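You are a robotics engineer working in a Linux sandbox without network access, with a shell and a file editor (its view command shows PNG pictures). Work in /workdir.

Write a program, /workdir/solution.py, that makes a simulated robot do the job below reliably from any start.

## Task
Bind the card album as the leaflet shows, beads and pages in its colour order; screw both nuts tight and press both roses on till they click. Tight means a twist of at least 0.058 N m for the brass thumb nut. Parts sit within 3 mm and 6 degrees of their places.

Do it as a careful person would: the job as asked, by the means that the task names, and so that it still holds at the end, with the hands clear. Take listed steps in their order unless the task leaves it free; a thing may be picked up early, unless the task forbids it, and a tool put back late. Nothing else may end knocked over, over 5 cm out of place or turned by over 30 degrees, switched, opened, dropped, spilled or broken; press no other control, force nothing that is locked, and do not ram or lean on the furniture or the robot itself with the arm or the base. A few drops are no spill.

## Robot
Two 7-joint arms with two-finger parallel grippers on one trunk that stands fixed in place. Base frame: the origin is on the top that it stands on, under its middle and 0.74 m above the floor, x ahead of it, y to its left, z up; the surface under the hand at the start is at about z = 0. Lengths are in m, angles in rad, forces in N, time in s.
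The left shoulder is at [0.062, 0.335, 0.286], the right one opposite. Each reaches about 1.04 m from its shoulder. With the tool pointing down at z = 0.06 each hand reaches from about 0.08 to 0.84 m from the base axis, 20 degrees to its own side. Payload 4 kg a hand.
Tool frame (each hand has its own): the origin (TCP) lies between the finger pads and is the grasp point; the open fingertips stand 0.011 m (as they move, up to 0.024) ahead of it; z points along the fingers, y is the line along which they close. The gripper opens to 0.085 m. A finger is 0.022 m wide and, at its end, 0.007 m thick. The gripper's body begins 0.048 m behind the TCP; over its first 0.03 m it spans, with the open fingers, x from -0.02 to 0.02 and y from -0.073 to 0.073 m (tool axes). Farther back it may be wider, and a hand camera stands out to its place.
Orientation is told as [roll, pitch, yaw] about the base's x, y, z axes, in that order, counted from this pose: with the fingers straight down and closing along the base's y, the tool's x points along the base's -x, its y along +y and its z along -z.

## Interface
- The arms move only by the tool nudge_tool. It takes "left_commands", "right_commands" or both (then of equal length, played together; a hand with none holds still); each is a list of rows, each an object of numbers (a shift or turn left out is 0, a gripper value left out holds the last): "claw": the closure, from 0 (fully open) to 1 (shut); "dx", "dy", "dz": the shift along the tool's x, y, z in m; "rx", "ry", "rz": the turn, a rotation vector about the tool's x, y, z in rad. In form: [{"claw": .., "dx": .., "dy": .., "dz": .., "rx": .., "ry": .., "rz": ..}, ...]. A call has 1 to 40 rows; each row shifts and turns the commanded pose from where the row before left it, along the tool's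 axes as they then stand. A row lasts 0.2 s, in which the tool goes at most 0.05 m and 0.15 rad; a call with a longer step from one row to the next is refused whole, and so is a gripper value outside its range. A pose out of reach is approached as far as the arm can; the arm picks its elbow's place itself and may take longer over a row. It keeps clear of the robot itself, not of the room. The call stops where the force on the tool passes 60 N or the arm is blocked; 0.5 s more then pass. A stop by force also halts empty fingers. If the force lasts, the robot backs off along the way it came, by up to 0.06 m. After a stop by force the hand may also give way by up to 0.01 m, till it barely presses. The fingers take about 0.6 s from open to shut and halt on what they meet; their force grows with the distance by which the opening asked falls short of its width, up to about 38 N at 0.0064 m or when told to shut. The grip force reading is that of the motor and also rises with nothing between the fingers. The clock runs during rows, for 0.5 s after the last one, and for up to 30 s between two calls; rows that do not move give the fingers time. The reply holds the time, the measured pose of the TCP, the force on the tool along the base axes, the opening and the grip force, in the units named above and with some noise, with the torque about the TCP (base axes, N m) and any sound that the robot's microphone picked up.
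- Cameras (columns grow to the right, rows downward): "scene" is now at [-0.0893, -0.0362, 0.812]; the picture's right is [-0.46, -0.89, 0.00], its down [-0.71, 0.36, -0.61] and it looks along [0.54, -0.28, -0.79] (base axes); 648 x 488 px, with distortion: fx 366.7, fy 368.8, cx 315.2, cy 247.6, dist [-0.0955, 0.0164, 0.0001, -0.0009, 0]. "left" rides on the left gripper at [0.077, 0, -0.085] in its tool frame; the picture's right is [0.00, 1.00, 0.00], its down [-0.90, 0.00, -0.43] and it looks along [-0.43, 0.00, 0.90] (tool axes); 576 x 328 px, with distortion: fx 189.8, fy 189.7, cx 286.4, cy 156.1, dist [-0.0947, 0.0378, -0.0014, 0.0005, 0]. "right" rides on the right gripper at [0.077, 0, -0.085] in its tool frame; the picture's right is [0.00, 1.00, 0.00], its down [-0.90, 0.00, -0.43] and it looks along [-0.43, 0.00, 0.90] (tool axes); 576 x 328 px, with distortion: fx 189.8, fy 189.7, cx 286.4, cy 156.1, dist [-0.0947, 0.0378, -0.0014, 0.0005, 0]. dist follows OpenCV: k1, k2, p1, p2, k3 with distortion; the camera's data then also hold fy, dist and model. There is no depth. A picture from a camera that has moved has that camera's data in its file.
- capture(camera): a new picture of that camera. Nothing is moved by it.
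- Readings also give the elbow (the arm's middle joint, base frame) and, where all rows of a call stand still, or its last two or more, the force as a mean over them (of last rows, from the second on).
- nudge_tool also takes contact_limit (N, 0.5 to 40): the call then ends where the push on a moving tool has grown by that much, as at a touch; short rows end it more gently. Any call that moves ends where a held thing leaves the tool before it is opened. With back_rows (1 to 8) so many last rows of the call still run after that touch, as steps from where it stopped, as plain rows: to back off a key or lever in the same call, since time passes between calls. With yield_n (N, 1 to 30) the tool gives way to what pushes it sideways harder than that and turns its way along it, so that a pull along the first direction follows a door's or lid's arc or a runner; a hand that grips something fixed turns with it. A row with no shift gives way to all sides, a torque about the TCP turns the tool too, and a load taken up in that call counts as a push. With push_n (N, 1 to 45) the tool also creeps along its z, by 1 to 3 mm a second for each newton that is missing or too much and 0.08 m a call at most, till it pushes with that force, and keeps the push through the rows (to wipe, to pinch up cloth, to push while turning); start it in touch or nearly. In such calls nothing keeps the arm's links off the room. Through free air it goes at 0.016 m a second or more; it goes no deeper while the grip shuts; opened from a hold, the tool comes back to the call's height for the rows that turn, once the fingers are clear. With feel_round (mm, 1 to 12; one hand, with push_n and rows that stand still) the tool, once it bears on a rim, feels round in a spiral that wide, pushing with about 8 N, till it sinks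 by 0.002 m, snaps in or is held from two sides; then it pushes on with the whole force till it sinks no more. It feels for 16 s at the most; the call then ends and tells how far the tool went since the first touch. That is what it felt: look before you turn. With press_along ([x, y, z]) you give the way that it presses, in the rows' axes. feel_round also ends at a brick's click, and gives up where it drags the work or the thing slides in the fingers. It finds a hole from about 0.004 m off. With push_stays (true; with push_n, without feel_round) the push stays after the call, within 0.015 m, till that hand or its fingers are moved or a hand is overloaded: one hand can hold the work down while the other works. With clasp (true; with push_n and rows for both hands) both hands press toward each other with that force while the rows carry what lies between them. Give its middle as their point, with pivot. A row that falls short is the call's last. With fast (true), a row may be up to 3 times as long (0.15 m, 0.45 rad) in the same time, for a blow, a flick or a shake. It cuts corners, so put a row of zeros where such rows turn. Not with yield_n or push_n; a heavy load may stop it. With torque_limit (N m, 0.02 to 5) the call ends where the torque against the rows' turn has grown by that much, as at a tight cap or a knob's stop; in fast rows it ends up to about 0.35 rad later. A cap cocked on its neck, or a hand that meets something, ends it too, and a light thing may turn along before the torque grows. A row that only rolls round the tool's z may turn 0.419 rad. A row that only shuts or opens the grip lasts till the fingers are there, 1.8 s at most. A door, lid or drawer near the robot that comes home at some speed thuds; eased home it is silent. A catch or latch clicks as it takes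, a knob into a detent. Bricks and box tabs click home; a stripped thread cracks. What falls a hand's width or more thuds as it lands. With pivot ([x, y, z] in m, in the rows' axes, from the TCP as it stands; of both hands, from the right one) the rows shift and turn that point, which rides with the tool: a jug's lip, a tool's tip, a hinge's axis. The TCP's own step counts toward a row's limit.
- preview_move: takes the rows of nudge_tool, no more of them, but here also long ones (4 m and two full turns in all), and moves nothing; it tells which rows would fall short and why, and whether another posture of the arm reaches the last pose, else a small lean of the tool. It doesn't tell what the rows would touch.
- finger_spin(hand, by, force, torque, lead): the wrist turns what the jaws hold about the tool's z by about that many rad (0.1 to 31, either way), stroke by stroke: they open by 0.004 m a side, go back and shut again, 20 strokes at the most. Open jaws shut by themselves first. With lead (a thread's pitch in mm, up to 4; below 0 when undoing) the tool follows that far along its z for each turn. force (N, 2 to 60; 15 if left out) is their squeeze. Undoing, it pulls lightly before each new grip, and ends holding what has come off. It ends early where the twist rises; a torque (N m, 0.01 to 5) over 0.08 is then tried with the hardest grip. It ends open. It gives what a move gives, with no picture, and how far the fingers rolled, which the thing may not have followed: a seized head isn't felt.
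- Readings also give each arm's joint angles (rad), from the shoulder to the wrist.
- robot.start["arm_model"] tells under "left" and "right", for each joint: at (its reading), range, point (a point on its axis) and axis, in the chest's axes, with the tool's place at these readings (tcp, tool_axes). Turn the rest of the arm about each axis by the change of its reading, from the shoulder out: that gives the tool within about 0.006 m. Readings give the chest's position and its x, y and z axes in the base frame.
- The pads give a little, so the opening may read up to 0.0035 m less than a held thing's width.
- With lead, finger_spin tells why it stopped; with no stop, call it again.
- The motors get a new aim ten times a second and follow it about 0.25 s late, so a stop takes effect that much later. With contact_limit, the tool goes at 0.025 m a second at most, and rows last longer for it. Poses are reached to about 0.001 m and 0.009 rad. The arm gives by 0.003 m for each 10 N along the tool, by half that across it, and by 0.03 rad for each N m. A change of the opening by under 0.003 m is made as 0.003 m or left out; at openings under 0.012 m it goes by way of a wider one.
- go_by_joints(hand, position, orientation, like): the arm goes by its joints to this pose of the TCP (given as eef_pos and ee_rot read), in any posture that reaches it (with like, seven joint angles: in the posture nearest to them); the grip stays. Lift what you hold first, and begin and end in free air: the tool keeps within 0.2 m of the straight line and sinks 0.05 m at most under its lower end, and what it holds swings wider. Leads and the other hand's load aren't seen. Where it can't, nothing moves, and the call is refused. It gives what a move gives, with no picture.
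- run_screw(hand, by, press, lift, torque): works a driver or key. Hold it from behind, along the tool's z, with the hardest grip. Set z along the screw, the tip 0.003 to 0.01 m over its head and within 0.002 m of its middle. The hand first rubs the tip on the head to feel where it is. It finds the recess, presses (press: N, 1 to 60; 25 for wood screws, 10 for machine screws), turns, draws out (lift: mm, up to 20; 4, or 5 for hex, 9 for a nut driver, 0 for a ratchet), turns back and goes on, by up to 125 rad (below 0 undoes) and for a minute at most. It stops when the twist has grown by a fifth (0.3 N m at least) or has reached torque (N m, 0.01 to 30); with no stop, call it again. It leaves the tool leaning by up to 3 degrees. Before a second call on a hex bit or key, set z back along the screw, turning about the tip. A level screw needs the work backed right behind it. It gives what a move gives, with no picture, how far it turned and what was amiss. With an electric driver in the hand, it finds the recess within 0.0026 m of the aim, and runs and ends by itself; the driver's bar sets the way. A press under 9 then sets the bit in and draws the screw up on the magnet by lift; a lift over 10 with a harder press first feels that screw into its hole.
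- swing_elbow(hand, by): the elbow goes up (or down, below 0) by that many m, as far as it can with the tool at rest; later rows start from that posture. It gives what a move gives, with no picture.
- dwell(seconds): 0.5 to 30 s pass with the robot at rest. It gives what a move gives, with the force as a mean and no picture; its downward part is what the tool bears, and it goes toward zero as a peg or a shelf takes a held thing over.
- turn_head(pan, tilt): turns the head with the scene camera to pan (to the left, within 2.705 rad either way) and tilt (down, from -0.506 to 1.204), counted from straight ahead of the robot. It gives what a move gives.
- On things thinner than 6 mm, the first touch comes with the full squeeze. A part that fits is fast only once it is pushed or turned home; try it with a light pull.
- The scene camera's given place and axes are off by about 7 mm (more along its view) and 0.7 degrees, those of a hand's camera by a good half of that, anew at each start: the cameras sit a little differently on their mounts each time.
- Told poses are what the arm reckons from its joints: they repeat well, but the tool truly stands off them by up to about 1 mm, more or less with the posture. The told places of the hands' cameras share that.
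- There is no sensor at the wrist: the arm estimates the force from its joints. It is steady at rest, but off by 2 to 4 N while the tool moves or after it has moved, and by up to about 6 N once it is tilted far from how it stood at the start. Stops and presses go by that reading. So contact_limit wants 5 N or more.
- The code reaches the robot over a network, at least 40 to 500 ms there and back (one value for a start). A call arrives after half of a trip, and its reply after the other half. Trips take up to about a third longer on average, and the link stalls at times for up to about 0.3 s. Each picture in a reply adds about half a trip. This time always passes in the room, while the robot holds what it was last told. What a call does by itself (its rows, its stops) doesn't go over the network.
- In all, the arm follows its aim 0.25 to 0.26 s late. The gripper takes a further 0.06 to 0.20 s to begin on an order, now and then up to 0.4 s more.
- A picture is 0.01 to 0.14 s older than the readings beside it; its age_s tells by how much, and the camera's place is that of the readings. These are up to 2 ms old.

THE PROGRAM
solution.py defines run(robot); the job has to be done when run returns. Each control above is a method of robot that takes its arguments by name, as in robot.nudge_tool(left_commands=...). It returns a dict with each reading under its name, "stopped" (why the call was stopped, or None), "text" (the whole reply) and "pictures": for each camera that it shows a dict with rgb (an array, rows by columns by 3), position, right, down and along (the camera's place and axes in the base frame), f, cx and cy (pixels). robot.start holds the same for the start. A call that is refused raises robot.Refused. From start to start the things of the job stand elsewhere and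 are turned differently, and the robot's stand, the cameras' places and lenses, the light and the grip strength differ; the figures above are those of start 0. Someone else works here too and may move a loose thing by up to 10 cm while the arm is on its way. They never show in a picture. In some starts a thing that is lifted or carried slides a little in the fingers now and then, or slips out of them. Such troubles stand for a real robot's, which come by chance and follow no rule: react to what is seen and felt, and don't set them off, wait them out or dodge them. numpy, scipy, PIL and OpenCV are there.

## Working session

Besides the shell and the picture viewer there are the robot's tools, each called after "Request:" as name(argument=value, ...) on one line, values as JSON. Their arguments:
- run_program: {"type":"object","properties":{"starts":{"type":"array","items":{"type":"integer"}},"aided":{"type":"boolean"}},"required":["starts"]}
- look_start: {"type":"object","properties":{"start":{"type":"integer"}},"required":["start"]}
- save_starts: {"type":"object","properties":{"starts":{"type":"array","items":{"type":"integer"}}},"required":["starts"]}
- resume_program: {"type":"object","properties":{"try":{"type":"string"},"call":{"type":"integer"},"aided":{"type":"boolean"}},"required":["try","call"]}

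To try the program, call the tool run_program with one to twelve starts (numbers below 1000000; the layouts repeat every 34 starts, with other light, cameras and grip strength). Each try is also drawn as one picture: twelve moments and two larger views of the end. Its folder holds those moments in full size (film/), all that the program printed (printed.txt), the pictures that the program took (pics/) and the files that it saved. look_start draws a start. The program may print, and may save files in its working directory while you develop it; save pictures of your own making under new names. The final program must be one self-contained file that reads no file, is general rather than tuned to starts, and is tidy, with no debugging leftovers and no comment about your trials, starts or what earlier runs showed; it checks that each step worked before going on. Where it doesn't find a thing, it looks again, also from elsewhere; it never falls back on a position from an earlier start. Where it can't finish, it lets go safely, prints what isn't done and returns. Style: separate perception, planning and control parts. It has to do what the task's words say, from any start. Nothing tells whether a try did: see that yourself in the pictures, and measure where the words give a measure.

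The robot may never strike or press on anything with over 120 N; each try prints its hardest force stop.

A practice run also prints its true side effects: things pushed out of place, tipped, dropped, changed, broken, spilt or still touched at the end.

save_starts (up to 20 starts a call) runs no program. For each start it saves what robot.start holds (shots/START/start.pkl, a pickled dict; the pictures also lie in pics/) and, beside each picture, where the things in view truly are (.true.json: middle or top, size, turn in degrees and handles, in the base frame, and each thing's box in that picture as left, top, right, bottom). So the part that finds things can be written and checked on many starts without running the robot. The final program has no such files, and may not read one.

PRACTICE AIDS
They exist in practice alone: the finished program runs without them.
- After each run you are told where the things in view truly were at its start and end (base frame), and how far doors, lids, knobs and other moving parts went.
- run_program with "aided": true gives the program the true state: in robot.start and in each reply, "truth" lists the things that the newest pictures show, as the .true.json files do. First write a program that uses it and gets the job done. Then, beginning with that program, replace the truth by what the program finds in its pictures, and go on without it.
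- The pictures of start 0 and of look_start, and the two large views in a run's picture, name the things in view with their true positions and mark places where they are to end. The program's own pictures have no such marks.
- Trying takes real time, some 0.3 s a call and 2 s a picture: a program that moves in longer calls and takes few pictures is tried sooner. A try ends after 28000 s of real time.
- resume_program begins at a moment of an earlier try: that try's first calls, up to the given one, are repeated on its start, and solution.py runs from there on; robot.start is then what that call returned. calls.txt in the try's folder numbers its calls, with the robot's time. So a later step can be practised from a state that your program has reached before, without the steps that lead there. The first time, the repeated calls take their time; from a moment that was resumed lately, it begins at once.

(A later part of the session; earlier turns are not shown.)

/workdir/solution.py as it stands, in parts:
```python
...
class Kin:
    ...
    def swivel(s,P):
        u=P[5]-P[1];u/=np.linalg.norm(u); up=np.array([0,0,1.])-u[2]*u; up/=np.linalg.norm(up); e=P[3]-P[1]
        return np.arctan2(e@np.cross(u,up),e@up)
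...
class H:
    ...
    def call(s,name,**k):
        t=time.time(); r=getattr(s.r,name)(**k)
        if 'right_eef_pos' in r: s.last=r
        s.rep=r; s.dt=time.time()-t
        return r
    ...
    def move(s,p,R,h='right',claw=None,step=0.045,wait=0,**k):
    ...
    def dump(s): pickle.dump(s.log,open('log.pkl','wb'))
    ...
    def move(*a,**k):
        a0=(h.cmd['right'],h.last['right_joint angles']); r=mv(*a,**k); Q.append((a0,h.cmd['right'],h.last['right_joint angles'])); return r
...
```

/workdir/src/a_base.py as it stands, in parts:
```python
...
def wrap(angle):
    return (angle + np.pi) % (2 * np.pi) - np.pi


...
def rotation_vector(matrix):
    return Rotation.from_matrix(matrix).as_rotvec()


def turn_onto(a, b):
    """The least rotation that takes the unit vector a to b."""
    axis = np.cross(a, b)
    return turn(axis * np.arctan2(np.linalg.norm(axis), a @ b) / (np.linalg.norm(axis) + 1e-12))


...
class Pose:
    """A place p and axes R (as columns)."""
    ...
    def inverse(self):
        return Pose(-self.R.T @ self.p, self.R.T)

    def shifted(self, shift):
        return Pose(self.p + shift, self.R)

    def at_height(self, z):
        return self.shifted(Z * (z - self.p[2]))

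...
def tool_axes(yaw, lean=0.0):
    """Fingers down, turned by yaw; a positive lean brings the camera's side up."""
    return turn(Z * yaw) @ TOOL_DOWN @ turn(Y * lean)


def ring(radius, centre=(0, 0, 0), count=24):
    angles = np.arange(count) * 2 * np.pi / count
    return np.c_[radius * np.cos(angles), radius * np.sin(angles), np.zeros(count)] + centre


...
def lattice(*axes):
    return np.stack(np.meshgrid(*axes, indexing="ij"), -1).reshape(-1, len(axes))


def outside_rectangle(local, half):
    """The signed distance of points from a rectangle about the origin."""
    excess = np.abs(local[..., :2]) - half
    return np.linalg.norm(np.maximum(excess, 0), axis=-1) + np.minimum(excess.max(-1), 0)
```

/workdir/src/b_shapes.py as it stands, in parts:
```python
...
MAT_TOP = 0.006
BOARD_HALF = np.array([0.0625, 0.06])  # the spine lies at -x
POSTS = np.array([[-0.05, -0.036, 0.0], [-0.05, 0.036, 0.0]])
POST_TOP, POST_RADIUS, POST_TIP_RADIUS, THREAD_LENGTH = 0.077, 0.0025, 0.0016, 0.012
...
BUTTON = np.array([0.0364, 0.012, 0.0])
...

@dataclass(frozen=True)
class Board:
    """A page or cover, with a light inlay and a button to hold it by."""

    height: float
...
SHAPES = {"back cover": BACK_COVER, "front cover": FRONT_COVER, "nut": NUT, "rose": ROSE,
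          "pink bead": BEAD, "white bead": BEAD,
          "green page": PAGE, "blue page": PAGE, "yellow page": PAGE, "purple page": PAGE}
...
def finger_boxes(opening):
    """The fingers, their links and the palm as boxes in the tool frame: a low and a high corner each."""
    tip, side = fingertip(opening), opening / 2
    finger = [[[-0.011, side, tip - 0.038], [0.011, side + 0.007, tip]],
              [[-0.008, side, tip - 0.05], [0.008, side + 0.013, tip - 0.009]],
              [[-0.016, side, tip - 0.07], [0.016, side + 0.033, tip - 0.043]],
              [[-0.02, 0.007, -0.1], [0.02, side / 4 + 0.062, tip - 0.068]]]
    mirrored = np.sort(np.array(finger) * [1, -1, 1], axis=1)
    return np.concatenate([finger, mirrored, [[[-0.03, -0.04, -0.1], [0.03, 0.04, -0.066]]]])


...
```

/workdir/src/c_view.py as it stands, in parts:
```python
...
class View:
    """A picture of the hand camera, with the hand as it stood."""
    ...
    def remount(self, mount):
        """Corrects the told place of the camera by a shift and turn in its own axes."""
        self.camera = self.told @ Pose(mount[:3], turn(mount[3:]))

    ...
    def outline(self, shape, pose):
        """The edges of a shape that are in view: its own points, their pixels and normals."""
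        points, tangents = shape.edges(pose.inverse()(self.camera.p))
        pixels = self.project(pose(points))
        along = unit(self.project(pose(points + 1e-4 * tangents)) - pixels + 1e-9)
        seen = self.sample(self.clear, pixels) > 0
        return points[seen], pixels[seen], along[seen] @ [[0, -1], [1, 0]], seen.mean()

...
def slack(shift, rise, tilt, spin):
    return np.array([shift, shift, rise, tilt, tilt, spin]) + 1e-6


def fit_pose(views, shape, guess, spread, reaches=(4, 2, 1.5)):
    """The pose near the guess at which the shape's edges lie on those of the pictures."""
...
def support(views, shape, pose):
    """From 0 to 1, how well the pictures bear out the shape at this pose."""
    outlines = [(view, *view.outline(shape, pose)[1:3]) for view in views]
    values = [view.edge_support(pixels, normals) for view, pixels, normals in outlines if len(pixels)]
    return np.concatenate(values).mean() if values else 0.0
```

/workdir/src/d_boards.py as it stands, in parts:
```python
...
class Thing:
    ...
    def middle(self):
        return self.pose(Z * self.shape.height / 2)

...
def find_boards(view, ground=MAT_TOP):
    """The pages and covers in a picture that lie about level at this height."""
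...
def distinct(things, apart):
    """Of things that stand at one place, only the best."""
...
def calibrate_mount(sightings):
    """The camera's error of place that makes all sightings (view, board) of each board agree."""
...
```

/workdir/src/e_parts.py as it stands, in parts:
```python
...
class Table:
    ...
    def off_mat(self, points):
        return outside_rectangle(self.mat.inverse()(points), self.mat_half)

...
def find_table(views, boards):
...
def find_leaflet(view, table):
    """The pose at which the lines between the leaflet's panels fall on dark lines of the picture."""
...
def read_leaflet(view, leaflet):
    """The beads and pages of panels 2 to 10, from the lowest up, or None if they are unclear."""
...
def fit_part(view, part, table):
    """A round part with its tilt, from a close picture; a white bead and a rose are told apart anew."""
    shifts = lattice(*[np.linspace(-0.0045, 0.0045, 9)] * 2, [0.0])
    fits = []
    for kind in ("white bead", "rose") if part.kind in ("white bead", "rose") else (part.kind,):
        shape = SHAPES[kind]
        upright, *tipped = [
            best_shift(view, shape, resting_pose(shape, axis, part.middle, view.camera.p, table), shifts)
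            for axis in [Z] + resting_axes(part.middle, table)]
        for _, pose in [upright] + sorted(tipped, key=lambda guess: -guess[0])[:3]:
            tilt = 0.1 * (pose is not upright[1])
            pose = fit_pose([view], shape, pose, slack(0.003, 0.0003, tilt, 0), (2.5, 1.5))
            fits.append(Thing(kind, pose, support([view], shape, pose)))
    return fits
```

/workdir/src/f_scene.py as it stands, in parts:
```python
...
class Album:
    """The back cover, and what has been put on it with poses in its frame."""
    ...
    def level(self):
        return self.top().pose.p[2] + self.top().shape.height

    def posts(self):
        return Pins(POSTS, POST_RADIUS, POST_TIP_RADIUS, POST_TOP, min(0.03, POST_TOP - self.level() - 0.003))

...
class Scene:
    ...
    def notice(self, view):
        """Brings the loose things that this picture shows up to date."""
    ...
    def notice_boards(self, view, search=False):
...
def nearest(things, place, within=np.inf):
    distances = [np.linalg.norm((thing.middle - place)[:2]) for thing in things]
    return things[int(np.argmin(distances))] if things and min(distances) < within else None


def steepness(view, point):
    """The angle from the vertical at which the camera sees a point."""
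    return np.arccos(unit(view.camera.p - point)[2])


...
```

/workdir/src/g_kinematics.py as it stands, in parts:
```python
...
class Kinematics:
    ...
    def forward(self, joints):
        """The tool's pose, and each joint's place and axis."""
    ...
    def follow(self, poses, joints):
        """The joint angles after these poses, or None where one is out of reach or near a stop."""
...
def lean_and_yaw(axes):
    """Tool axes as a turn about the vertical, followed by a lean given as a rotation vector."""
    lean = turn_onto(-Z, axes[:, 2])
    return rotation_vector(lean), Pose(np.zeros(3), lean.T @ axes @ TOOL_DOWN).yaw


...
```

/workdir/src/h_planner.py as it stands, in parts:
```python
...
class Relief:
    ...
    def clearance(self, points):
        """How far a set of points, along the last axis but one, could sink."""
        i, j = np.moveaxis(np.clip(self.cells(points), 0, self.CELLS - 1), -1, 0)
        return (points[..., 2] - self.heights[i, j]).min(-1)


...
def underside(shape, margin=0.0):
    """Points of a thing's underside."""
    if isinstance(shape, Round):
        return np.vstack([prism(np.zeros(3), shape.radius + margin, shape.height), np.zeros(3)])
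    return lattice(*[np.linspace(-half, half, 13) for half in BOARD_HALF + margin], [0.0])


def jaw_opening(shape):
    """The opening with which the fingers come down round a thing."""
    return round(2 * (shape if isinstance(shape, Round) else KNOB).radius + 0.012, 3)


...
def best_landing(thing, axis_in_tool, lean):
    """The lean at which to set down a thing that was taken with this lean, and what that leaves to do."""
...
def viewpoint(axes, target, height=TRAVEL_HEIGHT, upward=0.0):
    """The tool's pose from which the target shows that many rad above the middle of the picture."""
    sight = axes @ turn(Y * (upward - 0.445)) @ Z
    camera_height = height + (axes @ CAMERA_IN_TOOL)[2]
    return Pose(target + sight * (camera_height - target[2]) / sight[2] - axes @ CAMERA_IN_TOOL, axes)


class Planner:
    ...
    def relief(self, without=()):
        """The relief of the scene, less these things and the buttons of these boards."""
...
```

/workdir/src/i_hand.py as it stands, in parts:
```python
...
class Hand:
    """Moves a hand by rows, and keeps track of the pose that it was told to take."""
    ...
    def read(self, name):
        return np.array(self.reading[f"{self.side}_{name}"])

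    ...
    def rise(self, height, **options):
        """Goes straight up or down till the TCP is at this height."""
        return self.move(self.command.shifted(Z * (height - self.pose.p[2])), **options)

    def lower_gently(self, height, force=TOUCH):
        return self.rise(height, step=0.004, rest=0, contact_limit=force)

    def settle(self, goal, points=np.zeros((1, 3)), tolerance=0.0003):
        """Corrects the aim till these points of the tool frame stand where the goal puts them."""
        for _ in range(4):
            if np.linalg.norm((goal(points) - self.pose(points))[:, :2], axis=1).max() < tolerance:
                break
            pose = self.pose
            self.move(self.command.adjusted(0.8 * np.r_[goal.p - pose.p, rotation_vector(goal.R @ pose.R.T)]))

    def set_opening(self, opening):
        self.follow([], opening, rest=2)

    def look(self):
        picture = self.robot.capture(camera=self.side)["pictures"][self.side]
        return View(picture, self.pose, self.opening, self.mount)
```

View /workdir/v/a.png

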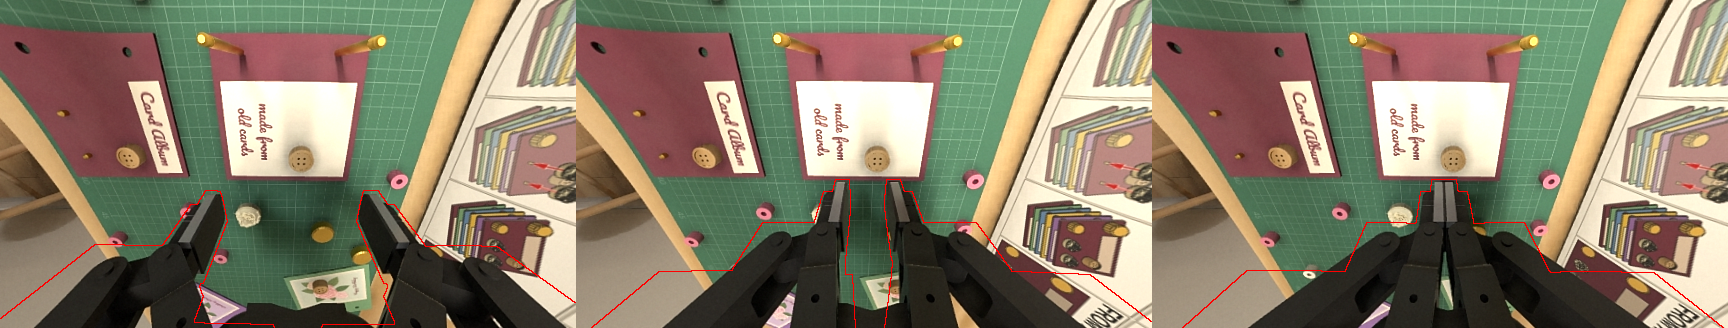

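```bash
cd /workdir; python - <<'E'
s=open('src/b_shapes.py').read()
s=s.replace("[[[-0.03, -0.04, -0.1], [0.03, 0.04, -0.066]]]","[[[-0.03, -0.04, -0.1], [0.03, 0.04, -0.056]]]")
open('src/b_shapes.py','w').write(s)
s=open('src/e_parts.py').read()
s=s.replace('''            fits.append(Thing(kind, pose, support([view], shape, pose)))
    return fits
''','''            fits.append(Thing(kind, pose, support([view], shape, pose)))
    return max(fits, key=lambda fit: fit.score + (0.08 if fit.pose.tilt < 0.01 else 0.0))
''')
open('src/e_parts.py','w').write(s)
s=open('src/f_scene.py').read()
s=s.replace('''

@dataclass
class Scene:''','''
    def locate(self, view):
        """Finds the album anew by its uppermost board and its posts; returns that board, or None."""
        top = self.top()
        expected = self.pose @ top.pose
        pose = fit_pose([view], top.shape, expected, slack(0.003, 0.001, 0.02, 0.03))
        if support([view], top.shape, pose) < 0.6:
            pose = next((board.pose for board in find_boards(view, expected.p[2]) if board.kind == top.kind), None)
            if pose is None:
                return None
        if np.linalg.norm((pose(POSTS) - expected(POSTS))[:, :2], axis=1).max() > 0.0015:
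            self.pose = Pose.level(*pose.p[:2], MAT_TOP, pose.yaw)
        self.refine(view)
        return Thing(top.kind, pose)

    def refine(self, view):
        """Corrects the pose by the posts; returns how well they were seen."""
        pose = fit_pose([view], self.posts(), self.pose, slack(0.001, 0.0001, 0, 0.01), (3, 2, 1.5))
        score = support([view], self.posts(), pose)
        if score > 0.35:
            self.pose = pose.at_height(MAT_TOP)
        return score


@dataclass
class Scene:''')
open('src/f_scene.py','w').write(s)
E
cat > src/j_job.py <<'E'


# ======================================================================================
# Control: the job
# ======================================================================================

LEFT_HAND_REST = np.array([0.40, 0.13, 0.53])
ELBOW_OUT_POSTURE = np.array([-0.5, 0.6, -1.5, 2.1, 0.65, 1.1, 1.8])
SURVEY = [Pose(np.array(place), tool_axes(np.radians(yaw), lean)) for *place, yaw, lean in (
    (0.25, -0.19, 0.20, 0, 0), (0.41, -0.2, 0.17, 0, 0), (0.57, -0.2, 0.17, 0, 0), (0.55, -0.17, 0.15, -90, 0),
    (0.79, -0.2, 0.17, -179, 0.35), (0.66, -0.2, 0.17, -179, 0), (0.50, -0.2, 0.17, -179, 0))]


class GaveUp(Exception):
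    pass


def note(*words):
    pass


class Handler:
    """Looks for the loose things, takes them and sets them down."""

    def __init__(self, robot):
        self.robot, self.hand = robot, Hand(robot, "right")
        self.kinematics = Kinematics(robot.start, "right")
        self.scene = self.planner = self.held = None

    def make_ready(self):
        """Takes the left hand out of the way, and brings the right elbow outward."""
        left = Hand(self.robot, "left")
        left.move(Pose(LEFT_HAND_REST, left.command.R))
        goal = SURVEY[0]
        self.hand.call("go_by_joints", goal, hand="right", position=goal.p.tolist(), orientation=[0.0, 0.0, 0.0],
                       like=self.kinematics.inverse(goal, ELBOW_OUT_POSTURE, SWIVEL).tolist())

    def explore(self):
        """Calibrates the camera, finds the things and reads the leaflet; returns its order."""
        views = []
        for pose in SURVEY:
            self.hand.move(pose)
            views.append(self.hand.look())
        sightings = [(view, board) for view in views for board in find_boards(view)]
        self.hand.mount = calibrate_mount(sightings)
        boards = distinct([Thing(board.kind, fit_pose([view], board.shape, view.camera @ view.told.inverse() @ board.pose,
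                                                      slack(0.003, 0.001, 0.02, 0.02), (2, 1.5)),
                                 board.score - steepness(view, board.middle)) for view, board in sightings], 0.05)
        for view in views:
            view.remount(self.hand.mount)
        table = find_table(views, boards)
        back = next(board for board in boards if board.kind == "back cover")
        boards.remove(back)
        for x, y, z in ((0, -0.12, 0.19), (0.05, -0.14, 0.2), (-0.05, -0.12, 0.18)):
            self.hand.move(Pose(np.array([table.mat.p[0] + x, y, z]), tool_axes(-np.pi / 2, 1.2)))
            view = self.hand.look()
            leaflet, score = find_leaflet(view, table)
            order = read_leaflet(view, leaflet) if score > 0.25 else None
            note("leaflet", score, order)
            if order:
                break
        else:
            raise GaveUp("the leaflet could not be read")
        self.scene = Scene(table, leaflet, Album(Pose.level(*back.pose.p[:2], MAT_TOP, back.pose.yaw)), boards)
        self.planner = Planner(self.kinematics, self.scene)
        for view in views:
            self.scene.loose += []
            self.scene.notice(view)
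        return order

    def search(self):
        """Looks over the whole mat again, each time from a little elsewhere."""
        shift = np.random.default_rng().uniform(-1, 1, 3) * [0.02, 0.05, 0.0]
        for pose in SURVEY:
            if self.travel(pose.shifted(shift), FULL_OPENING):
                view = self.hand.look()
                self.scene.notice_boards(view, search=True)
                self.scene.notice(view)

    def route(self, goal):
        load = self.held.pose(underside(self.held.shape)) if self.held else np.zeros((0, 3))
        return self.planner.route(self.hand.command, self.hand.joints, goal, load)

    def travel(self, goal, opening=None):
        """Goes to the goal by way of the travelling height; returns whether it got there."""
        self.keep_elbow_out()
        route = self.route(goal)
        return route is not None and not self.hand.follow(route[0], opening)

    def keep_elbow_out(self):
        places = self.kinematics.forward(self.hand.joints)[1]
        if abs(self.kinematics.swivel(places) - SWIVEL) > 0.3 and self.hand.pose.p[2] > TRAVEL_HEIGHT - 0.005:
            pose = self.kinematics.forward(self.hand.joints)[0]
            joints = self.kinematics.inverse(pose, self.hand.joints, SWIVEL)
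            by = 0.0 if joints is None else self.kinematics.forward(joints)[1][3, 2] - places[3, 2]
            if abs(by) > 0.02:
                note("swing", self.kinematics.swivel(places), by)
                self.hand.call("swing_elbow", self.hand.command, hand="right", by=float(by))

    def first_grasp(self, thing, yaws=YAWS, leans=LEANS):
        """The best grasp that the arm can get to, and its lean."""
        grasps = self.planner.grasps(thing, yaws, leans, self.scene.album.pose.yaw)
        return next((grasp for grasp in grasps[:25] if self.route(grasp[0])), (None, None))

    def examine(self, thing, axes):
        """Looks closely at a thing; returns it as it lies, or None if it is not there."""
        upward = 0.2 if isinstance(thing.shape, Board) else 0.1
        if not any(self.travel(viewpoint(axes, thing.middle, height, upward), FULL_OPENING)
                   for height in (TRAVEL_HEIGHT, 0.17)):
            return None
        view = self.hand.look()
        self.scene.notice(view)
        seen = nearest([other for other in self.scene.loose if isinstance(other.shape, type(thing.shape))],
                       thing.middle, 0.02)
        if seen is None:
            return None
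        if isinstance(seen.shape, Round):
            fit = fit_part(view, seen, self.scene.table)
        else:
            pose = fit_pose([view], seen.shape, seen.pose, slack(0.003, 0.001, 0.03, 0.03))
            fit = Thing(seen.kind, pose, support([view], seen.shape, pose))
        note("examined", fit.kind, fit.pose.p, np.degrees(fit.pose.tilt), fit.score)
        seen.kind, seen.pose = fit.kind, fit.pose
        return seen if seen.kind == thing.kind else None

    def take(self, thing, grasp):
        """Grips the thing and lifts it; returns whether it is in the hand."""
        hand, shape = self.hand, thing.shape
        above = 0.022 * Z
        if not self.travel(grasp.shifted(above), jaw_opening(shape)):
            return False
        view = hand.look()
        pose = fit_pose([view], shape, thing.pose, slack(0.002, 0.0002, 0, 0.02 * isinstance(shape, Board)), (3, 2, 1.5))
        shift = Thing(thing.kind, pose).handle[1].p - thing.handle[1].p
        note("hover", shift * 1e3, support([view], shape, pose), view.outline(shape, pose)[3])
        if support([view], shape, pose) < 0.3 or np.linalg.norm(shift) > 0.004:
            hand.rise(TRAVEL_HEIGHT)
            return False
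        grasp = grasp.shifted(shift * [1, 1, 0])
        hand.settle(grasp.shifted(above), tolerance=0.0007)
        hand.lower_gently(grasp.p[2])
        if hand.pose.p[2] < grasp.p[2] + 0.003:
            hand.set_opening(0.0)
            if self.grips(thing):
                in_hand = hand.pose.inverse() @ pose
                self.held = Thing(thing.kind, in_hand.shifted(-Y * Thing(thing.kind, in_hand).handle[1](Z * 0.005)[1]))
                note("gripped", hand.opening, in_hand.p * 1e3)
                self.scene.loose.remove(thing)
                hand.rise(TRAVEL_HEIGHT)
                return self.still_holds()
            hand.set_opening(jaw_opening(shape))
        hand.rise(TRAVEL_HEIGHT)
        return False

    def grips(self, thing):
        handle = thing.handle[0]
        return handle.shoulder - 0.004 < self.hand.opening < np.hypot(2 * handle.radius, handle.height) + 0.001

    def still_holds(self):
        """Whether the thing is still in the hand; if not, it is looked for."""
        if self.held and not self.grips(self.held):
            note("lost", self.held.kind, self.hand.pose.p)
            self.held = None
            self.search()
        return self.held is not None

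    def set_down(self, lean, reserved=()):
        """Puts the held thing on a free place of the mat, as near to flat as the lean allows."""
        hand, held = self.hand, self.held
        lean = best_landing(held, held.pose.R[:, 2], lean)[0]
        parkings = self.planner.parkings(held, held.pose, lean, hand.command, reserved)
        parking = next((pose for pose in itertools.islice(parkings, 40) if self.route(pose)), None)
        if parking is None:
            raise GaveUp(f"there is no room to set down the {held.kind}")
        arrived = self.travel(parking.shifted(0.014 * Z))
        if self.still_holds() and arrived:
            hand.lower_gently(parking.p[2] - 0.001)
            self.release()
            pose = parking @ held.pose
            if isinstance(held.shape, Round):
                pose = Pose.level(*Thing(held.kind, pose).middle[:2], MAT_TOP)
            self.scene.loose.append(Thing(held.kind, pose, 0.0))

    def release(self):
        self.hand.set_opening(jaw_opening(self.held.shape) - 0.003)
        self.held = None
        self.hand.rise(TRAVEL_HEIGHT)

    def make_room(self, board, in_hand, lean):
        """Moves small parts aside if the board could not be set down anywhere; returns whether it did."""
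        lean, start = best_landing(board, in_hand.R[:, 2], lean)[0], self.hand.command
        if next(self.planner.parkings(board, in_hand, lean, start), None):
            return False
        parts = [thing for thing in self.scene.loose if isinstance(thing.shape, Round)]
        places = [Thing(board.kind, pose @ in_hand) for pose in
                  self.planner.parkings(board, in_hand, lean, start, ignoring=parts)]

        def in_the_way(place):
            return [part for part in parts
                    if outside_rectangle(place.pose.inverse()(part.middle), BOARD_HALF) < part.shape.radius + 0.008]

        if not places:
            raise GaveUp(f"there is no room to set down the {board.kind}")
        place = min(places, key=lambda place: len(in_the_way(place)))
        for part in in_the_way(place):
            part = self.examine(part, self.first_grasp(part)[0].R)
            if part:
                self.bring_near(part, [place])
        return True

    def bring_near(self, thing, reserved=()):
        """Takes a thing however it can be taken, and sets it down where it is easier to take."""
        grasp, lean = self.first_grasp(thing)
        if grasp is None or isinstance(thing.shape, Board) and self.make_room(thing, grasp.inverse() @ thing.pose, lean):
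            return
        note("bring near", thing.kind, np.degrees(lean_and_yaw(grasp.R)[1]), np.degrees(lean))
        if self.take(thing, grasp):
            self.set_down(lean, reserved)

    def is_ready(self, thing):
        """Whether it lies flat on the mat."""
        return thing.pose.R[2, 2] > np.cos(0.04) and self.scene.table.off_mat(thing.middle) < -0.003

    def fetch(self, kind, spins):
        """Takes a thing of this kind from straight above; a board with the hand at one of these angles to it."""
        tried = []
        for _ in range(14):
            things = [thing for thing in self.scene.loose if thing.kind == kind]
            if not things:
                self.search()
                continue
            thing = min(things, key=lambda thing: (
                np.linalg.norm(thing.middle - self.scene.album.pose.p) + 0.2 * (not self.is_ready(thing))
                + 0.3 * sum(np.linalg.norm(thing.middle - place) < 0.02 for place in tried)))
            tried.append(thing.middle)
            grasp = self.upright_grasp(thing, spins) or self.first_grasp(thing)[0]
            thing = grasp and self.examine(thing, grasp.R)
            if not thing:
                continue
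            grasp = self.upright_grasp(thing, spins)
            if grasp is None:
                self.bring_near(thing)
            elif self.take(thing, grasp):
                return
        raise GaveUp(f"no {kind} could be taken")

    def upright_grasp(self, thing, spins):
        if not self.is_ready(thing):
            return None
        if isinstance(thing.shape, Round):
            return self.first_grasp(thing, YAWS, [0.0])[0]
        grasps = (self.first_grasp(thing, [thing.pose.yaw + spin], [0.0])[0] for spin in spins)
        return next((grasp for grasp in grasps if grasp), None)


class Binder(Handler):
    """Puts the album together."""

    def spins(self):
        """The angles to the album at which the hand can work over it, the squarest first."""
        album = self.scene.album
        return [spin for spin in np.radians([0, 15, -15, 30, -30]) if all(
            self.route(Pose(album.pose(place + 0.05 * Z), tool_axes(album.pose.yaw + spin + more)))
            for place, more in ((POSTS[0], 0.08), (POSTS[1], -0.08)))]

    def inspect(self, spin):
        """Looks at the album from over its button; returns the picture and the uppermost board."""
        album = self.scene.album
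        for height in (TRAVEL_HEIGHT, TRAVEL_HEIGHT, 0.26, TRAVEL_HEIGHT, 0.3, TRAVEL_HEIGHT):
            before = album.pose
            over = Pose(before(BUTTON), tool_axes(before.yaw + spin)).at_height(height)
            if self.travel(over, FULL_OPENING):
                view = self.hand.look()
                top = album.locate(view)
                note("album", (album.pose.p - before.p) * 1e3, wrap(album.pose.yaw - before.yaw) * 1e3, top and (
                    (album.pose @ album.top().pose).inverse() @ top.pose).p * 1e3, top and top.pose.tilt,
                    support([view], album.posts(), album.pose))
                if top and height == TRAVEL_HEIGHT and np.linalg.norm(album.pose.p - before.p) < 0.01:
                    return view, top
        raise GaveUp("the album could not be found")

    def measure_held(self, view):
        """Finds how the thing sits in the fingers; returns whether it sits well enough to go on."""
        held = self.held
        guess = view.tool @ held.pose
        board = isinstance(held.shape, Board)
        firm = fit_pose([view], held.shape, guess, slack(0.001, 0.0002, 0.01 * board, 0.03 * board), (3, 2, 1.5))
        loose = fit_pose([view], held.shape, guess, slack(0.002, 0.002, 0.1, 0.1 * board), (5, 3, 2, 1.5))
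        note("held", (view.tool.inverse() @ firm).p * 1e3 - held.pose.p * 1e3, firm.tilt, support([view], held.shape, firm),
             (view.tool.inverse() @ loose).p * 1e3 - held.pose.p * 1e3, loose.tilt, support([view], held.shape, loose))
        held.pose = view.tool.inverse() @ firm
        return True

    def over_seat(self, seat, height, spin):
        """The tool's pose that holds the thing level over its seat, at this height in the album."""
        album, held = self.scene.album, self.held
        goal = album.pose @ seat.at_height(height)
        if isinstance(held.shape, Board):
            return goal @ held.pose.inverse()
        axes = tool_axes(album.pose.yaw + spin)
        axes = turn_onto(axes @ held.pose.R[:, 2], Z) @ axes
        return Pose(goal.p - axes @ held.pose.p, axes)

    def line_up(self, seat, tip, spin):
        """Brings the held thing just over pins whose tips are at this height; returns whether it is there."""
        hand = self.hand
        arrived = self.travel(self.over_seat(seat, tip + 0.014, spin))
        if not self.still_holds() or not arrived:
            return False
        view = hand.look()
        if not self.measure_held(view):
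            return False
        if isinstance(self.held.shape, Round) and self.held.kind != "rose":
            before = self.scene.album.pose(POSTS)
            score = self.scene.album.refine(view)
            note("posts", score, ((self.scene.album.pose(POSTS) - before) @ self.scene.album.pose.R)[:, :2].ravel() * 1e3)
        goal = self.over_seat(seat, tip + 0.003, spin)
        hand.move(goal)
        hand.settle(goal, self.held.pose(POSTS if isinstance(self.held.shape, Board) else np.zeros((1, 3))))
        note("lined up", (hand.pose.p - goal.p) * 1e3, rotation_vector(hand.pose.R @ goal.R.T) * 1e3)
        return True

    def thread(self, seat, spin):
        """Slides the held bead or board down the posts onto its seat."""
        hand = self.hand
        if not self.line_up(seat, POST_TOP, spin):
            return False
        seated = self.over_seat(seat, seat.p[2], spin).p[2]
        stopped = hand.lower_gently(seated - 0.001)
        note("threaded", stopped, (hand.pose.p[2] - seated) * 1e3, hand.read("wrist_force"))
        if hand.pose.p[2] > seated + 0.004:
            hand.rise(TRAVEL_HEIGHT)
            return False
        self.release()
        return True

    def add(self, kind, index):
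        album = self.scene.album
        spins = self.spins()
        seat = album.seat(kind, index)
        self.fetch(kind, spins)
        if not self.thread(seat, spins[0]):
            raise GaveUp("thread")
        album.fitted.append(Thing(kind, seat))
        self.inspect(spins[0])

    def bind(self):
        self.make_ready()
        order = self.explore()
        self.inspect(self.spins()[0])
        self.steps = [(kind, index) for kind in order + ["front cover", "nut", "rose"]
                      for index in range(1 if isinstance(SHAPES[kind], Board) else 2)]
        self.work()

    def work(self):
        while self.steps:
            self.add(*self.steps[0])
            self.steps.pop(0)


def run(robot):
    Binder(robot).bind()
E
cat > footer.py <<'E'


# ---- development harness
import pickle, time, traceback, base64, zlib
np.set_printoptions(precision=2, suppress=True, linewidth=200)
_LOG = []; _F = []; _N = [0]; _T = [0.0]; _VIEWS = []
def _fmt(w):
    if isinstance(w, (float, np.floating)): return '%.3f' % w
    if isinstance(w, np.ndarray) and np.abs(w).max() < 1 and len(w) == 3 and np.abs(w*1000-np.round(w*1000)).max() >= 0: return np.array2string(w, precision=4)
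    return str(w)
def note(*words):
    _F[0].write('c%d p%d t%.0f ' % (_N[0], len(_VIEWS) - 1, _T[0]) + ' '.join(map(_fmt, words)) + '\n'); _F[0].flush()
class _Spy:
    def __init__(s, r): s.r = r; s.start = r.start; s.Refused = r.Refused
    def __getattr__(s, name):
        def f(**k):
            r = getattr(s.r, name)(**k); _N[0] += 1; _T[0] = r.get('t', _T[0])
            _LOG.append((_N[0], name, {a: (len(b) if 'commands' in a else b) for a, b in k.items()}, {a: b for a, b in r.items() if a not in ('pictures', 'arm_model')}))
            if r.get('stopped'): note('  stop:', name, r['stopped'], r['right_eef_pos'], r['right_wrist_force'])
            return r
        return f
_look = Hand.look
def _spylook(self):
    v = _look(self)
    _VIEWS.append(dict(png=cv2.imencode('.png', v.rgb.astype('u1'))[1], focal=v.focal, middle=v.middle, dist=v.distortion, told=(v.told.p, v.told.R), tool=(v.tool.p, v.tool.R), opening=v.opening, call=_N[0]))
    return v
Hand.look = _spylook
def _enc(o):
    if isinstance(o, (Pose, Thing, Album, Table, Scene, Kinematics)): return ('@', type(o).__name__, {k: _enc(v) for k, v in o.__dict__.items()})
    if isinstance(o, list): return [_enc(x) for x in o]
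    return o
def _dec(o):
    if isinstance(o, tuple) and len(o) == 3 and isinstance(o[0], str) and o[0] == '@':
        x = object.__new__(globals()[o[1]]); x.__dict__.update({k: _dec(v) for k, v in o[2].items()}); return x
    if isinstance(o, list): return [_dec(x) for x in o]
    return o
_STATES = {}
def _snap(b):
    _STATES[_N[0]] = dict(scene=_enc(b.scene), kin=_enc(b.kinematics), mount=b.hand.mount, steps=list(getattr(b, 'steps', [])), held=_enc(b.held), command=_enc(b.hand.command), call=_N[0], pics=len(_VIEWS))
_add = Binder.add
def _spyadd(self, *a):
    _snap(self); note('=====', *a); _dump(self); return _add(self, *a)
Binder.add = _spyadd
def _dump(b): pickle.dump(dict(log=_LOG, views=_VIEWS, states=_STATES, mount=b.hand.mount), open('dev.pkl', 'wb'))
_run = run; _BS = []
_init = Handler.__init__
def _spyinit(self, robot): _BS.append(self); _init(self, robot)
Handler.__init__ = _spyinit
def run(robot):
    _F.append(open('notes.txt', 'w')); t = time.process_time(); robot = _Spy(robot)
    try:
        if RESUME:
            st = pickle.loads(zlib.decompress(base64.b64decode(RESUME))); b = object.__new__(Binder); _BS.append(b); _N[0] = st['call']
            b.robot = robot; b.hand = Hand(robot, 'right'); b.hand.mount = st['mount']; b.hand.command = _dec(st['command']); b.kinematics = _dec(st['kin']); b.scene = _dec(st['scene'])
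            b.planner = Planner(b.kinematics, b.scene); b.held = _dec(st['held']); b.steps = st['steps']
            (EXPERIMENT or Binder.work)(b)
        elif EXPERIMENT: EXPERIMENT(Binder(robot))
        else: _run(robot)
    except Exception:
        note(traceback.format_exc()); print(traceback.format_exc()[-400:])
    note('end; cpu', time.process_time() - t); _snap(_BS[0]); _dump(_BS[0])
RESUME = None; EXPERIMENT = None
E
cat > build.py <<'E'
import glob,sys,pickle,base64,zlib,re
a=sys.argv[1:]
s=''.join(open(f).read() for f in sorted(glob.glob('/workdir/src/[a-z]_*.py')))
if 'final' not in a:
    s+=open('/workdir/footer.py').read()
    for x in a:
        if x.endswith('.py'): s+=open(x).read()
        if ':' in x:
            run,c=x.split(':'); st=pickle.load(open(f'/workdir/runs/{run}/dev.pkl','rb'))['states'][int(c)]
            s+='RESUME = %r\n'%base64.b64encode(zlib.compress(pickle.dumps(st)))
open('/workdir/solution.py','w').write(s); compile(s,'s','exec')
E
cat >> dev.py <<'E'
_s=open('/workdir/footer.py').read(); exec(_s[_s.index('def _enc'):_s.index('_STATES = {}')])
class Run:
    def __init__(s,name):
        s.dir=sorted(glob.glob(f'/workdir/runs/{name}'))[-1]; s.d=pickle.load(open(s.dir+'/dev.pkl','rb')); s.mount=s.d['mount']; s.log=s.d['log']; s.n=len(s.d['views'])
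    def view(s,i,mount=None):
        w=s.d['views'][i]; R=w['told'][1]
        return View(dict(rgb=cv2.imdecode(w['png'],1),f=w['focal'][0],fy=w['focal'][1],cx=w['middle'][0],cy=w['middle'][1],dist=w['dist'],position=w['told'][0],right=R[:,0],down=R[:,1],along=R[:,2]),Pose(*w['tool']),w['opening'],s.mount if mount is None else mount)
    def state(s,c=None):
        k=sorted(s.d['states']); k=k[0] if c is None else [x for x in k if x<=c][-1]
        return {a:_dec(b) for a,b in s.d['states'][k].items()}
E
cat > exp1.py <<'E'
def EXPERIMENT(b):
    b.make_ready(); b.explore(); b.steps=[]; _snap(b)
    from collections import Counter
    c=Counter(t.kind for t in b.scene.loose); note(dict(c)); print([c[k] for k in SHAPES])
    sp=b.spins(); note(sp); b.inspect(sp[0])
    T=[t for t in b.scene.loose if isinstance(t.shape,Round) and (not b.is_ready(t) or t.kind in('nut','rose'))]
    for t in sorted(T,key=lambda t:t.middle[0]):
        g,l=b.first_grasp(t)
        note('grasp',t.kind,t.middle,g and np.degrees(lean_and_yaw(g.R)[1]),l)
        if g:
            t=b.examine(t,g.R)
            if t:
                g,l=b.first_grasp(t); note('   then',g and np.degrees(lean_and_yaw(g.R)[1]),l)
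    r=b.planner.relief(); P=[p for p in lattice(np.arange(.4,.7,.02),np.arange(-.3,-.1,.02),[.007]) if r.clearance(ring(.03,p))>0 and r.clearance(ring(.015,p))>0]
    p=Pose(P[0],tool_axes(-1.)).at_height(.04); b.travel(p,0.); b.hand.lower_gently(.02,5); b.hand.follow([],rest=3); note('touch',b.hand.pose.p,b.hand.read('wrist_force')); b.hand.rise(.1)
E
python build.py exp1.py
```

```text
(no output)
```

Request:
run_program(starts=[0,31], aided=true)

```text
start 0: the program ran to its end; ended at 80 s after 32 calls; force stops 0; side effects: none; picture: runs/007_start0/film.png
truly, at the start (base frame, m): album back cover middle [0.56, -0.15, 0.044], turned 0.0 degrees; spacer bead middle [0.522, -0.04, 0.011], turned 46.0 degrees; spacer bead middle [0.673, -0.388, 0.005], turned -113.0 degrees; album page middle [0.803, -0.091, 0.012], turned -47.0 degrees; spacer bead middle [0.794, -0.364, 0.011], turned -126.0 degrees; spacer bead middle [0.383, -0.358, 0.011], turned -155.0 degrees; album page middle [0.27, -0.329, 0.012], turned 59.0 degrees; spacer bead middle [0.423, -0.022, 0.011], turned 118.0 degrees; spacer bead middle [0.68, -0.171, 0.011], turned -171.0 degrees; album page middle [0.281, -0.137, 0.012], turned -159.0 degrees; spacer bead middle [0.448, -0.343, 0.011], turned -100.0 degrees; spacer bead middle [0.706, -0.353, 0.011], turned 132.0 degrees; album page middle [0.89, -0.298, 0.012], turned 7.0 degrees; spacer bead middle [0.684, -0.253, 0.011], turned 177.0 degrees; spacer bead middle [0.381, -0.291, 0.011], turned -86.0 degrees; album front cover middle [0.56, -0.31, 0.013], turned 1.0 degrees
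truly, at the end (base frame, m): album back cover middle [0.56, -0.15, 0.044], turned 0.0 degrees; spacer bead middle [0.522, -0.04, 0.011], turned 46.0 degrees; spacer bead middle [0.673, -0.388, 0.005], turned -113.0 degrees; album page middle [0.803, -0.091, 0.012], turned -47.0 degrees; spacer bead middle [0.794, -0.364, 0.011], turned -126.0 degrees; spacer bead middle [0.383, -0.358, 0.011], turned -155.0 degrees; album page middle [0.27, -0.329, 0.012], turned 59.0 degrees; spacer bead middle [0.423, -0.022, 0.011], turned 118.0 degrees; spacer bead middle [0.68, -0.171, 0.011], turned -171.0 degrees; album page middle [0.281, -0.137, 0.012], turned -159.0 degrees; spacer bead middle [0.448, -0.343, 0.011], turned -100.0 degrees; spacer bead middle [0.706, -0.353, 0.011], turned 132.0 degrees; album page middle [0.89, -0.298, 0.012], turned 7.0 degrees; spacer bead middle [0.684, -0.253, 0.011], turned 177.0 degrees; spacer bead middle [0.381, -0.291, 0.011], turned -86.0 degrees; album front cover middle [0.56, -0.31, 0.013], turned 1.0 degrees
[1, 1, 1, 3, 6, 4, 0, 1, 2, 0]

start 31: the program ran to its end; ended at 107 s after 36 calls; force stops 0; side effects: none; picture: runs/007_start31/film.png
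truly, at the start (base frame, m): album back cover middle [0.485, -0.165, 0.044], turned 89.0 degrees; spacer bead middle [0.431, -0.011, 0.008], turned 173.0 degrees; spacer bead middle [0.782, -0.361, 0.011], turned -42.0 degrees; album page middle [0.798, -0.054, 0.012], turned -164.0 degrees; spacer bead middle [0.629, -0.377, 0.011], turned 80.0 degrees; spacer bead middle [0.192, -0.373, 0.011], turned 32.0 degrees; album page middle [0.196, -0.281, 0.012], turned -2.0 degrees; spacer bead middle [0.33, -0.132, 0.011], turned 128.0 degrees; spacer bead middle [0.742, -0.337, 0.011], turned 143.0 degrees; album page middle [0.194, -0.121, 0.012], turned 2.0 degrees; spacer bead middle [0.37, -0.25, 0.011], turned 12.0 degrees; spacer bead middle [0.303, -0.266, 0.011], turned 82.0 degrees; album page middle [0.779, -0.24, 0.012], turned -95.0 degrees; spacer bead middle [0.573, -0.254, 0.011], turned 67.0 degrees; spacer bead middle [0.289, -0.181, 0.011], turned -24.0 degrees; album front cover middle [0.472, -0.313, 0.013], turned 2.0 degrees
truly, at the end (base frame, m): album back cover middle [0.485, -0.165, 0.044], turned 89.0 degrees; spacer bead middle [0.431, -0.011, 0.008], turned 173.0 degrees; spacer bead middle [0.782, -0.361, 0.011], turned -42.0 degrees; album page middle [0.798, -0.054, 0.012], turned -164.0 degrees; spacer bead middle [0.629, -0.377, 0.011], turned 80.0 degrees; spacer bead middle [0.192, -0.373, 0.011], turned 32.0 degrees; album page middle [0.196, -0.281, 0.012], turned -2.0 degrees; spacer bead middle [0.33, -0.132, 0.011], turned 128.0 degrees; spacer bead middle [0.742, -0.337, 0.011], turned 143.0 degrees; album page middle [0.194, -0.121, 0.012], turned 2.0 degrees; spacer bead middle [0.37, -0.25, 0.011], turned 12.0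 degrees; spacer bead middle [0.303, -0.266, 0.011], turned 82.0 degrees; album page middle [0.779, -0.24, 0.012], turned -95.0 degrees; spacer bead middle [0.573, -0.254, 0.011], turned 67.0 degrees; spacer bead middle [0.289, -0.181, 0.011], turned -24.0 degrees; album front cover middle [0.472, -0.313, 0.013], turned 2.0 degrees
[0, 1, 1, 3, 5, 5, 1, 1, 1, 1]
```

```bash
cd /workdir; ls; ls runs; cat runs/007_start0/notes.txt | head -150
```

```text
ba.py
boards.pkl
build.py
cal.pkl
dev.py
exp1.py
fitik.py
footer.py
geo.py
geomeas.py
kin.py
lib0.py
lib1.py
pics
runs
shots
solution.py
src
start0
t1.py
t2.py
t3.py
v
002_start1
004_start0
005_start1
005_start12
006_start16
006_start2
006_start25
006_start31
006_start33
006_start7
007_start0
007_start31
c18 p7 t42 leaflet 0.425 ['pink bead', 'green page', 'white bead', 'blue page', 'pink bead', 'yellow page', 'white bead', 'purple page', 'pink bead']
c18 p7 t42 {'yellow page': 2, 'back cover': 1, 'blue page': 1, 'front cover': 1, 'pink bead': 6, 'white bead': 4, 'rose': 3, 'nut': 1}
c18 p7 t42 [np.float64(0.0), np.float64(0.2617993877991494), np.float64(-0.2617993877991494), np.float64(0.5235987755982988), np.float64(-0.5235987755982988)]
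c18 p7 t42 swing 1.509 0.183
c21 p8 t56 album [-0.3103  0.1905  0.    ] 2.134 [ 0.0078 -0.1439  0.4908] 0.002 0.761
c21 p8 t56 grasp pink bead [ 0.4227 -0.0198  0.005 ] None None
c21 p8 t56 grasp rose [ 0.4596 -0.2169  0.014 ] 0.000 0.000
c23 p9 t60 examined rose [ 0.4597 -0.217   0.006 ] 0.000 0.891
c23 p9 t60    then 0.000 0.000
c23 p9 t60 grasp rose [ 0.473  -0.0522  0.014 ] 0.000 0.000
c23 p9 t60 swing 0.308 -0.050
c26 p10 t65 examined nut [ 0.4736 -0.0521  0.0059] 0.000 0.906
c26 p10 t65 grasp nut [ 0.6158 -0.0223  0.0125] None None
c26 p10 t65 grasp rose [ 0.6597 -0.3284  0.014 ] 0.000 0.000
c28 p11 t70 examined rose [ 0.6587 -0.3282  0.0061] 0.000 0.957
c28 p11 t70    then 0.000 0.000
c28 p11 t70 grasp pink bead [ 0.675  -0.3851  0.005 ] None None
c30 p11 t76   stop: nudge_tool stopped in row 4 (right hand): the force on the tool changed by as much as was asked; the commanded pose now lies on the row's line, as far along as the tool got [0.3999, -0.2391, 0.0297] [0.2, 0.5, 2.0]
c31 p11 t78 touch [ 0.3999 -0.2392  0.0297] [0.  0.5 1.3]
c32 p11 t79 end; cpu 16.905
```

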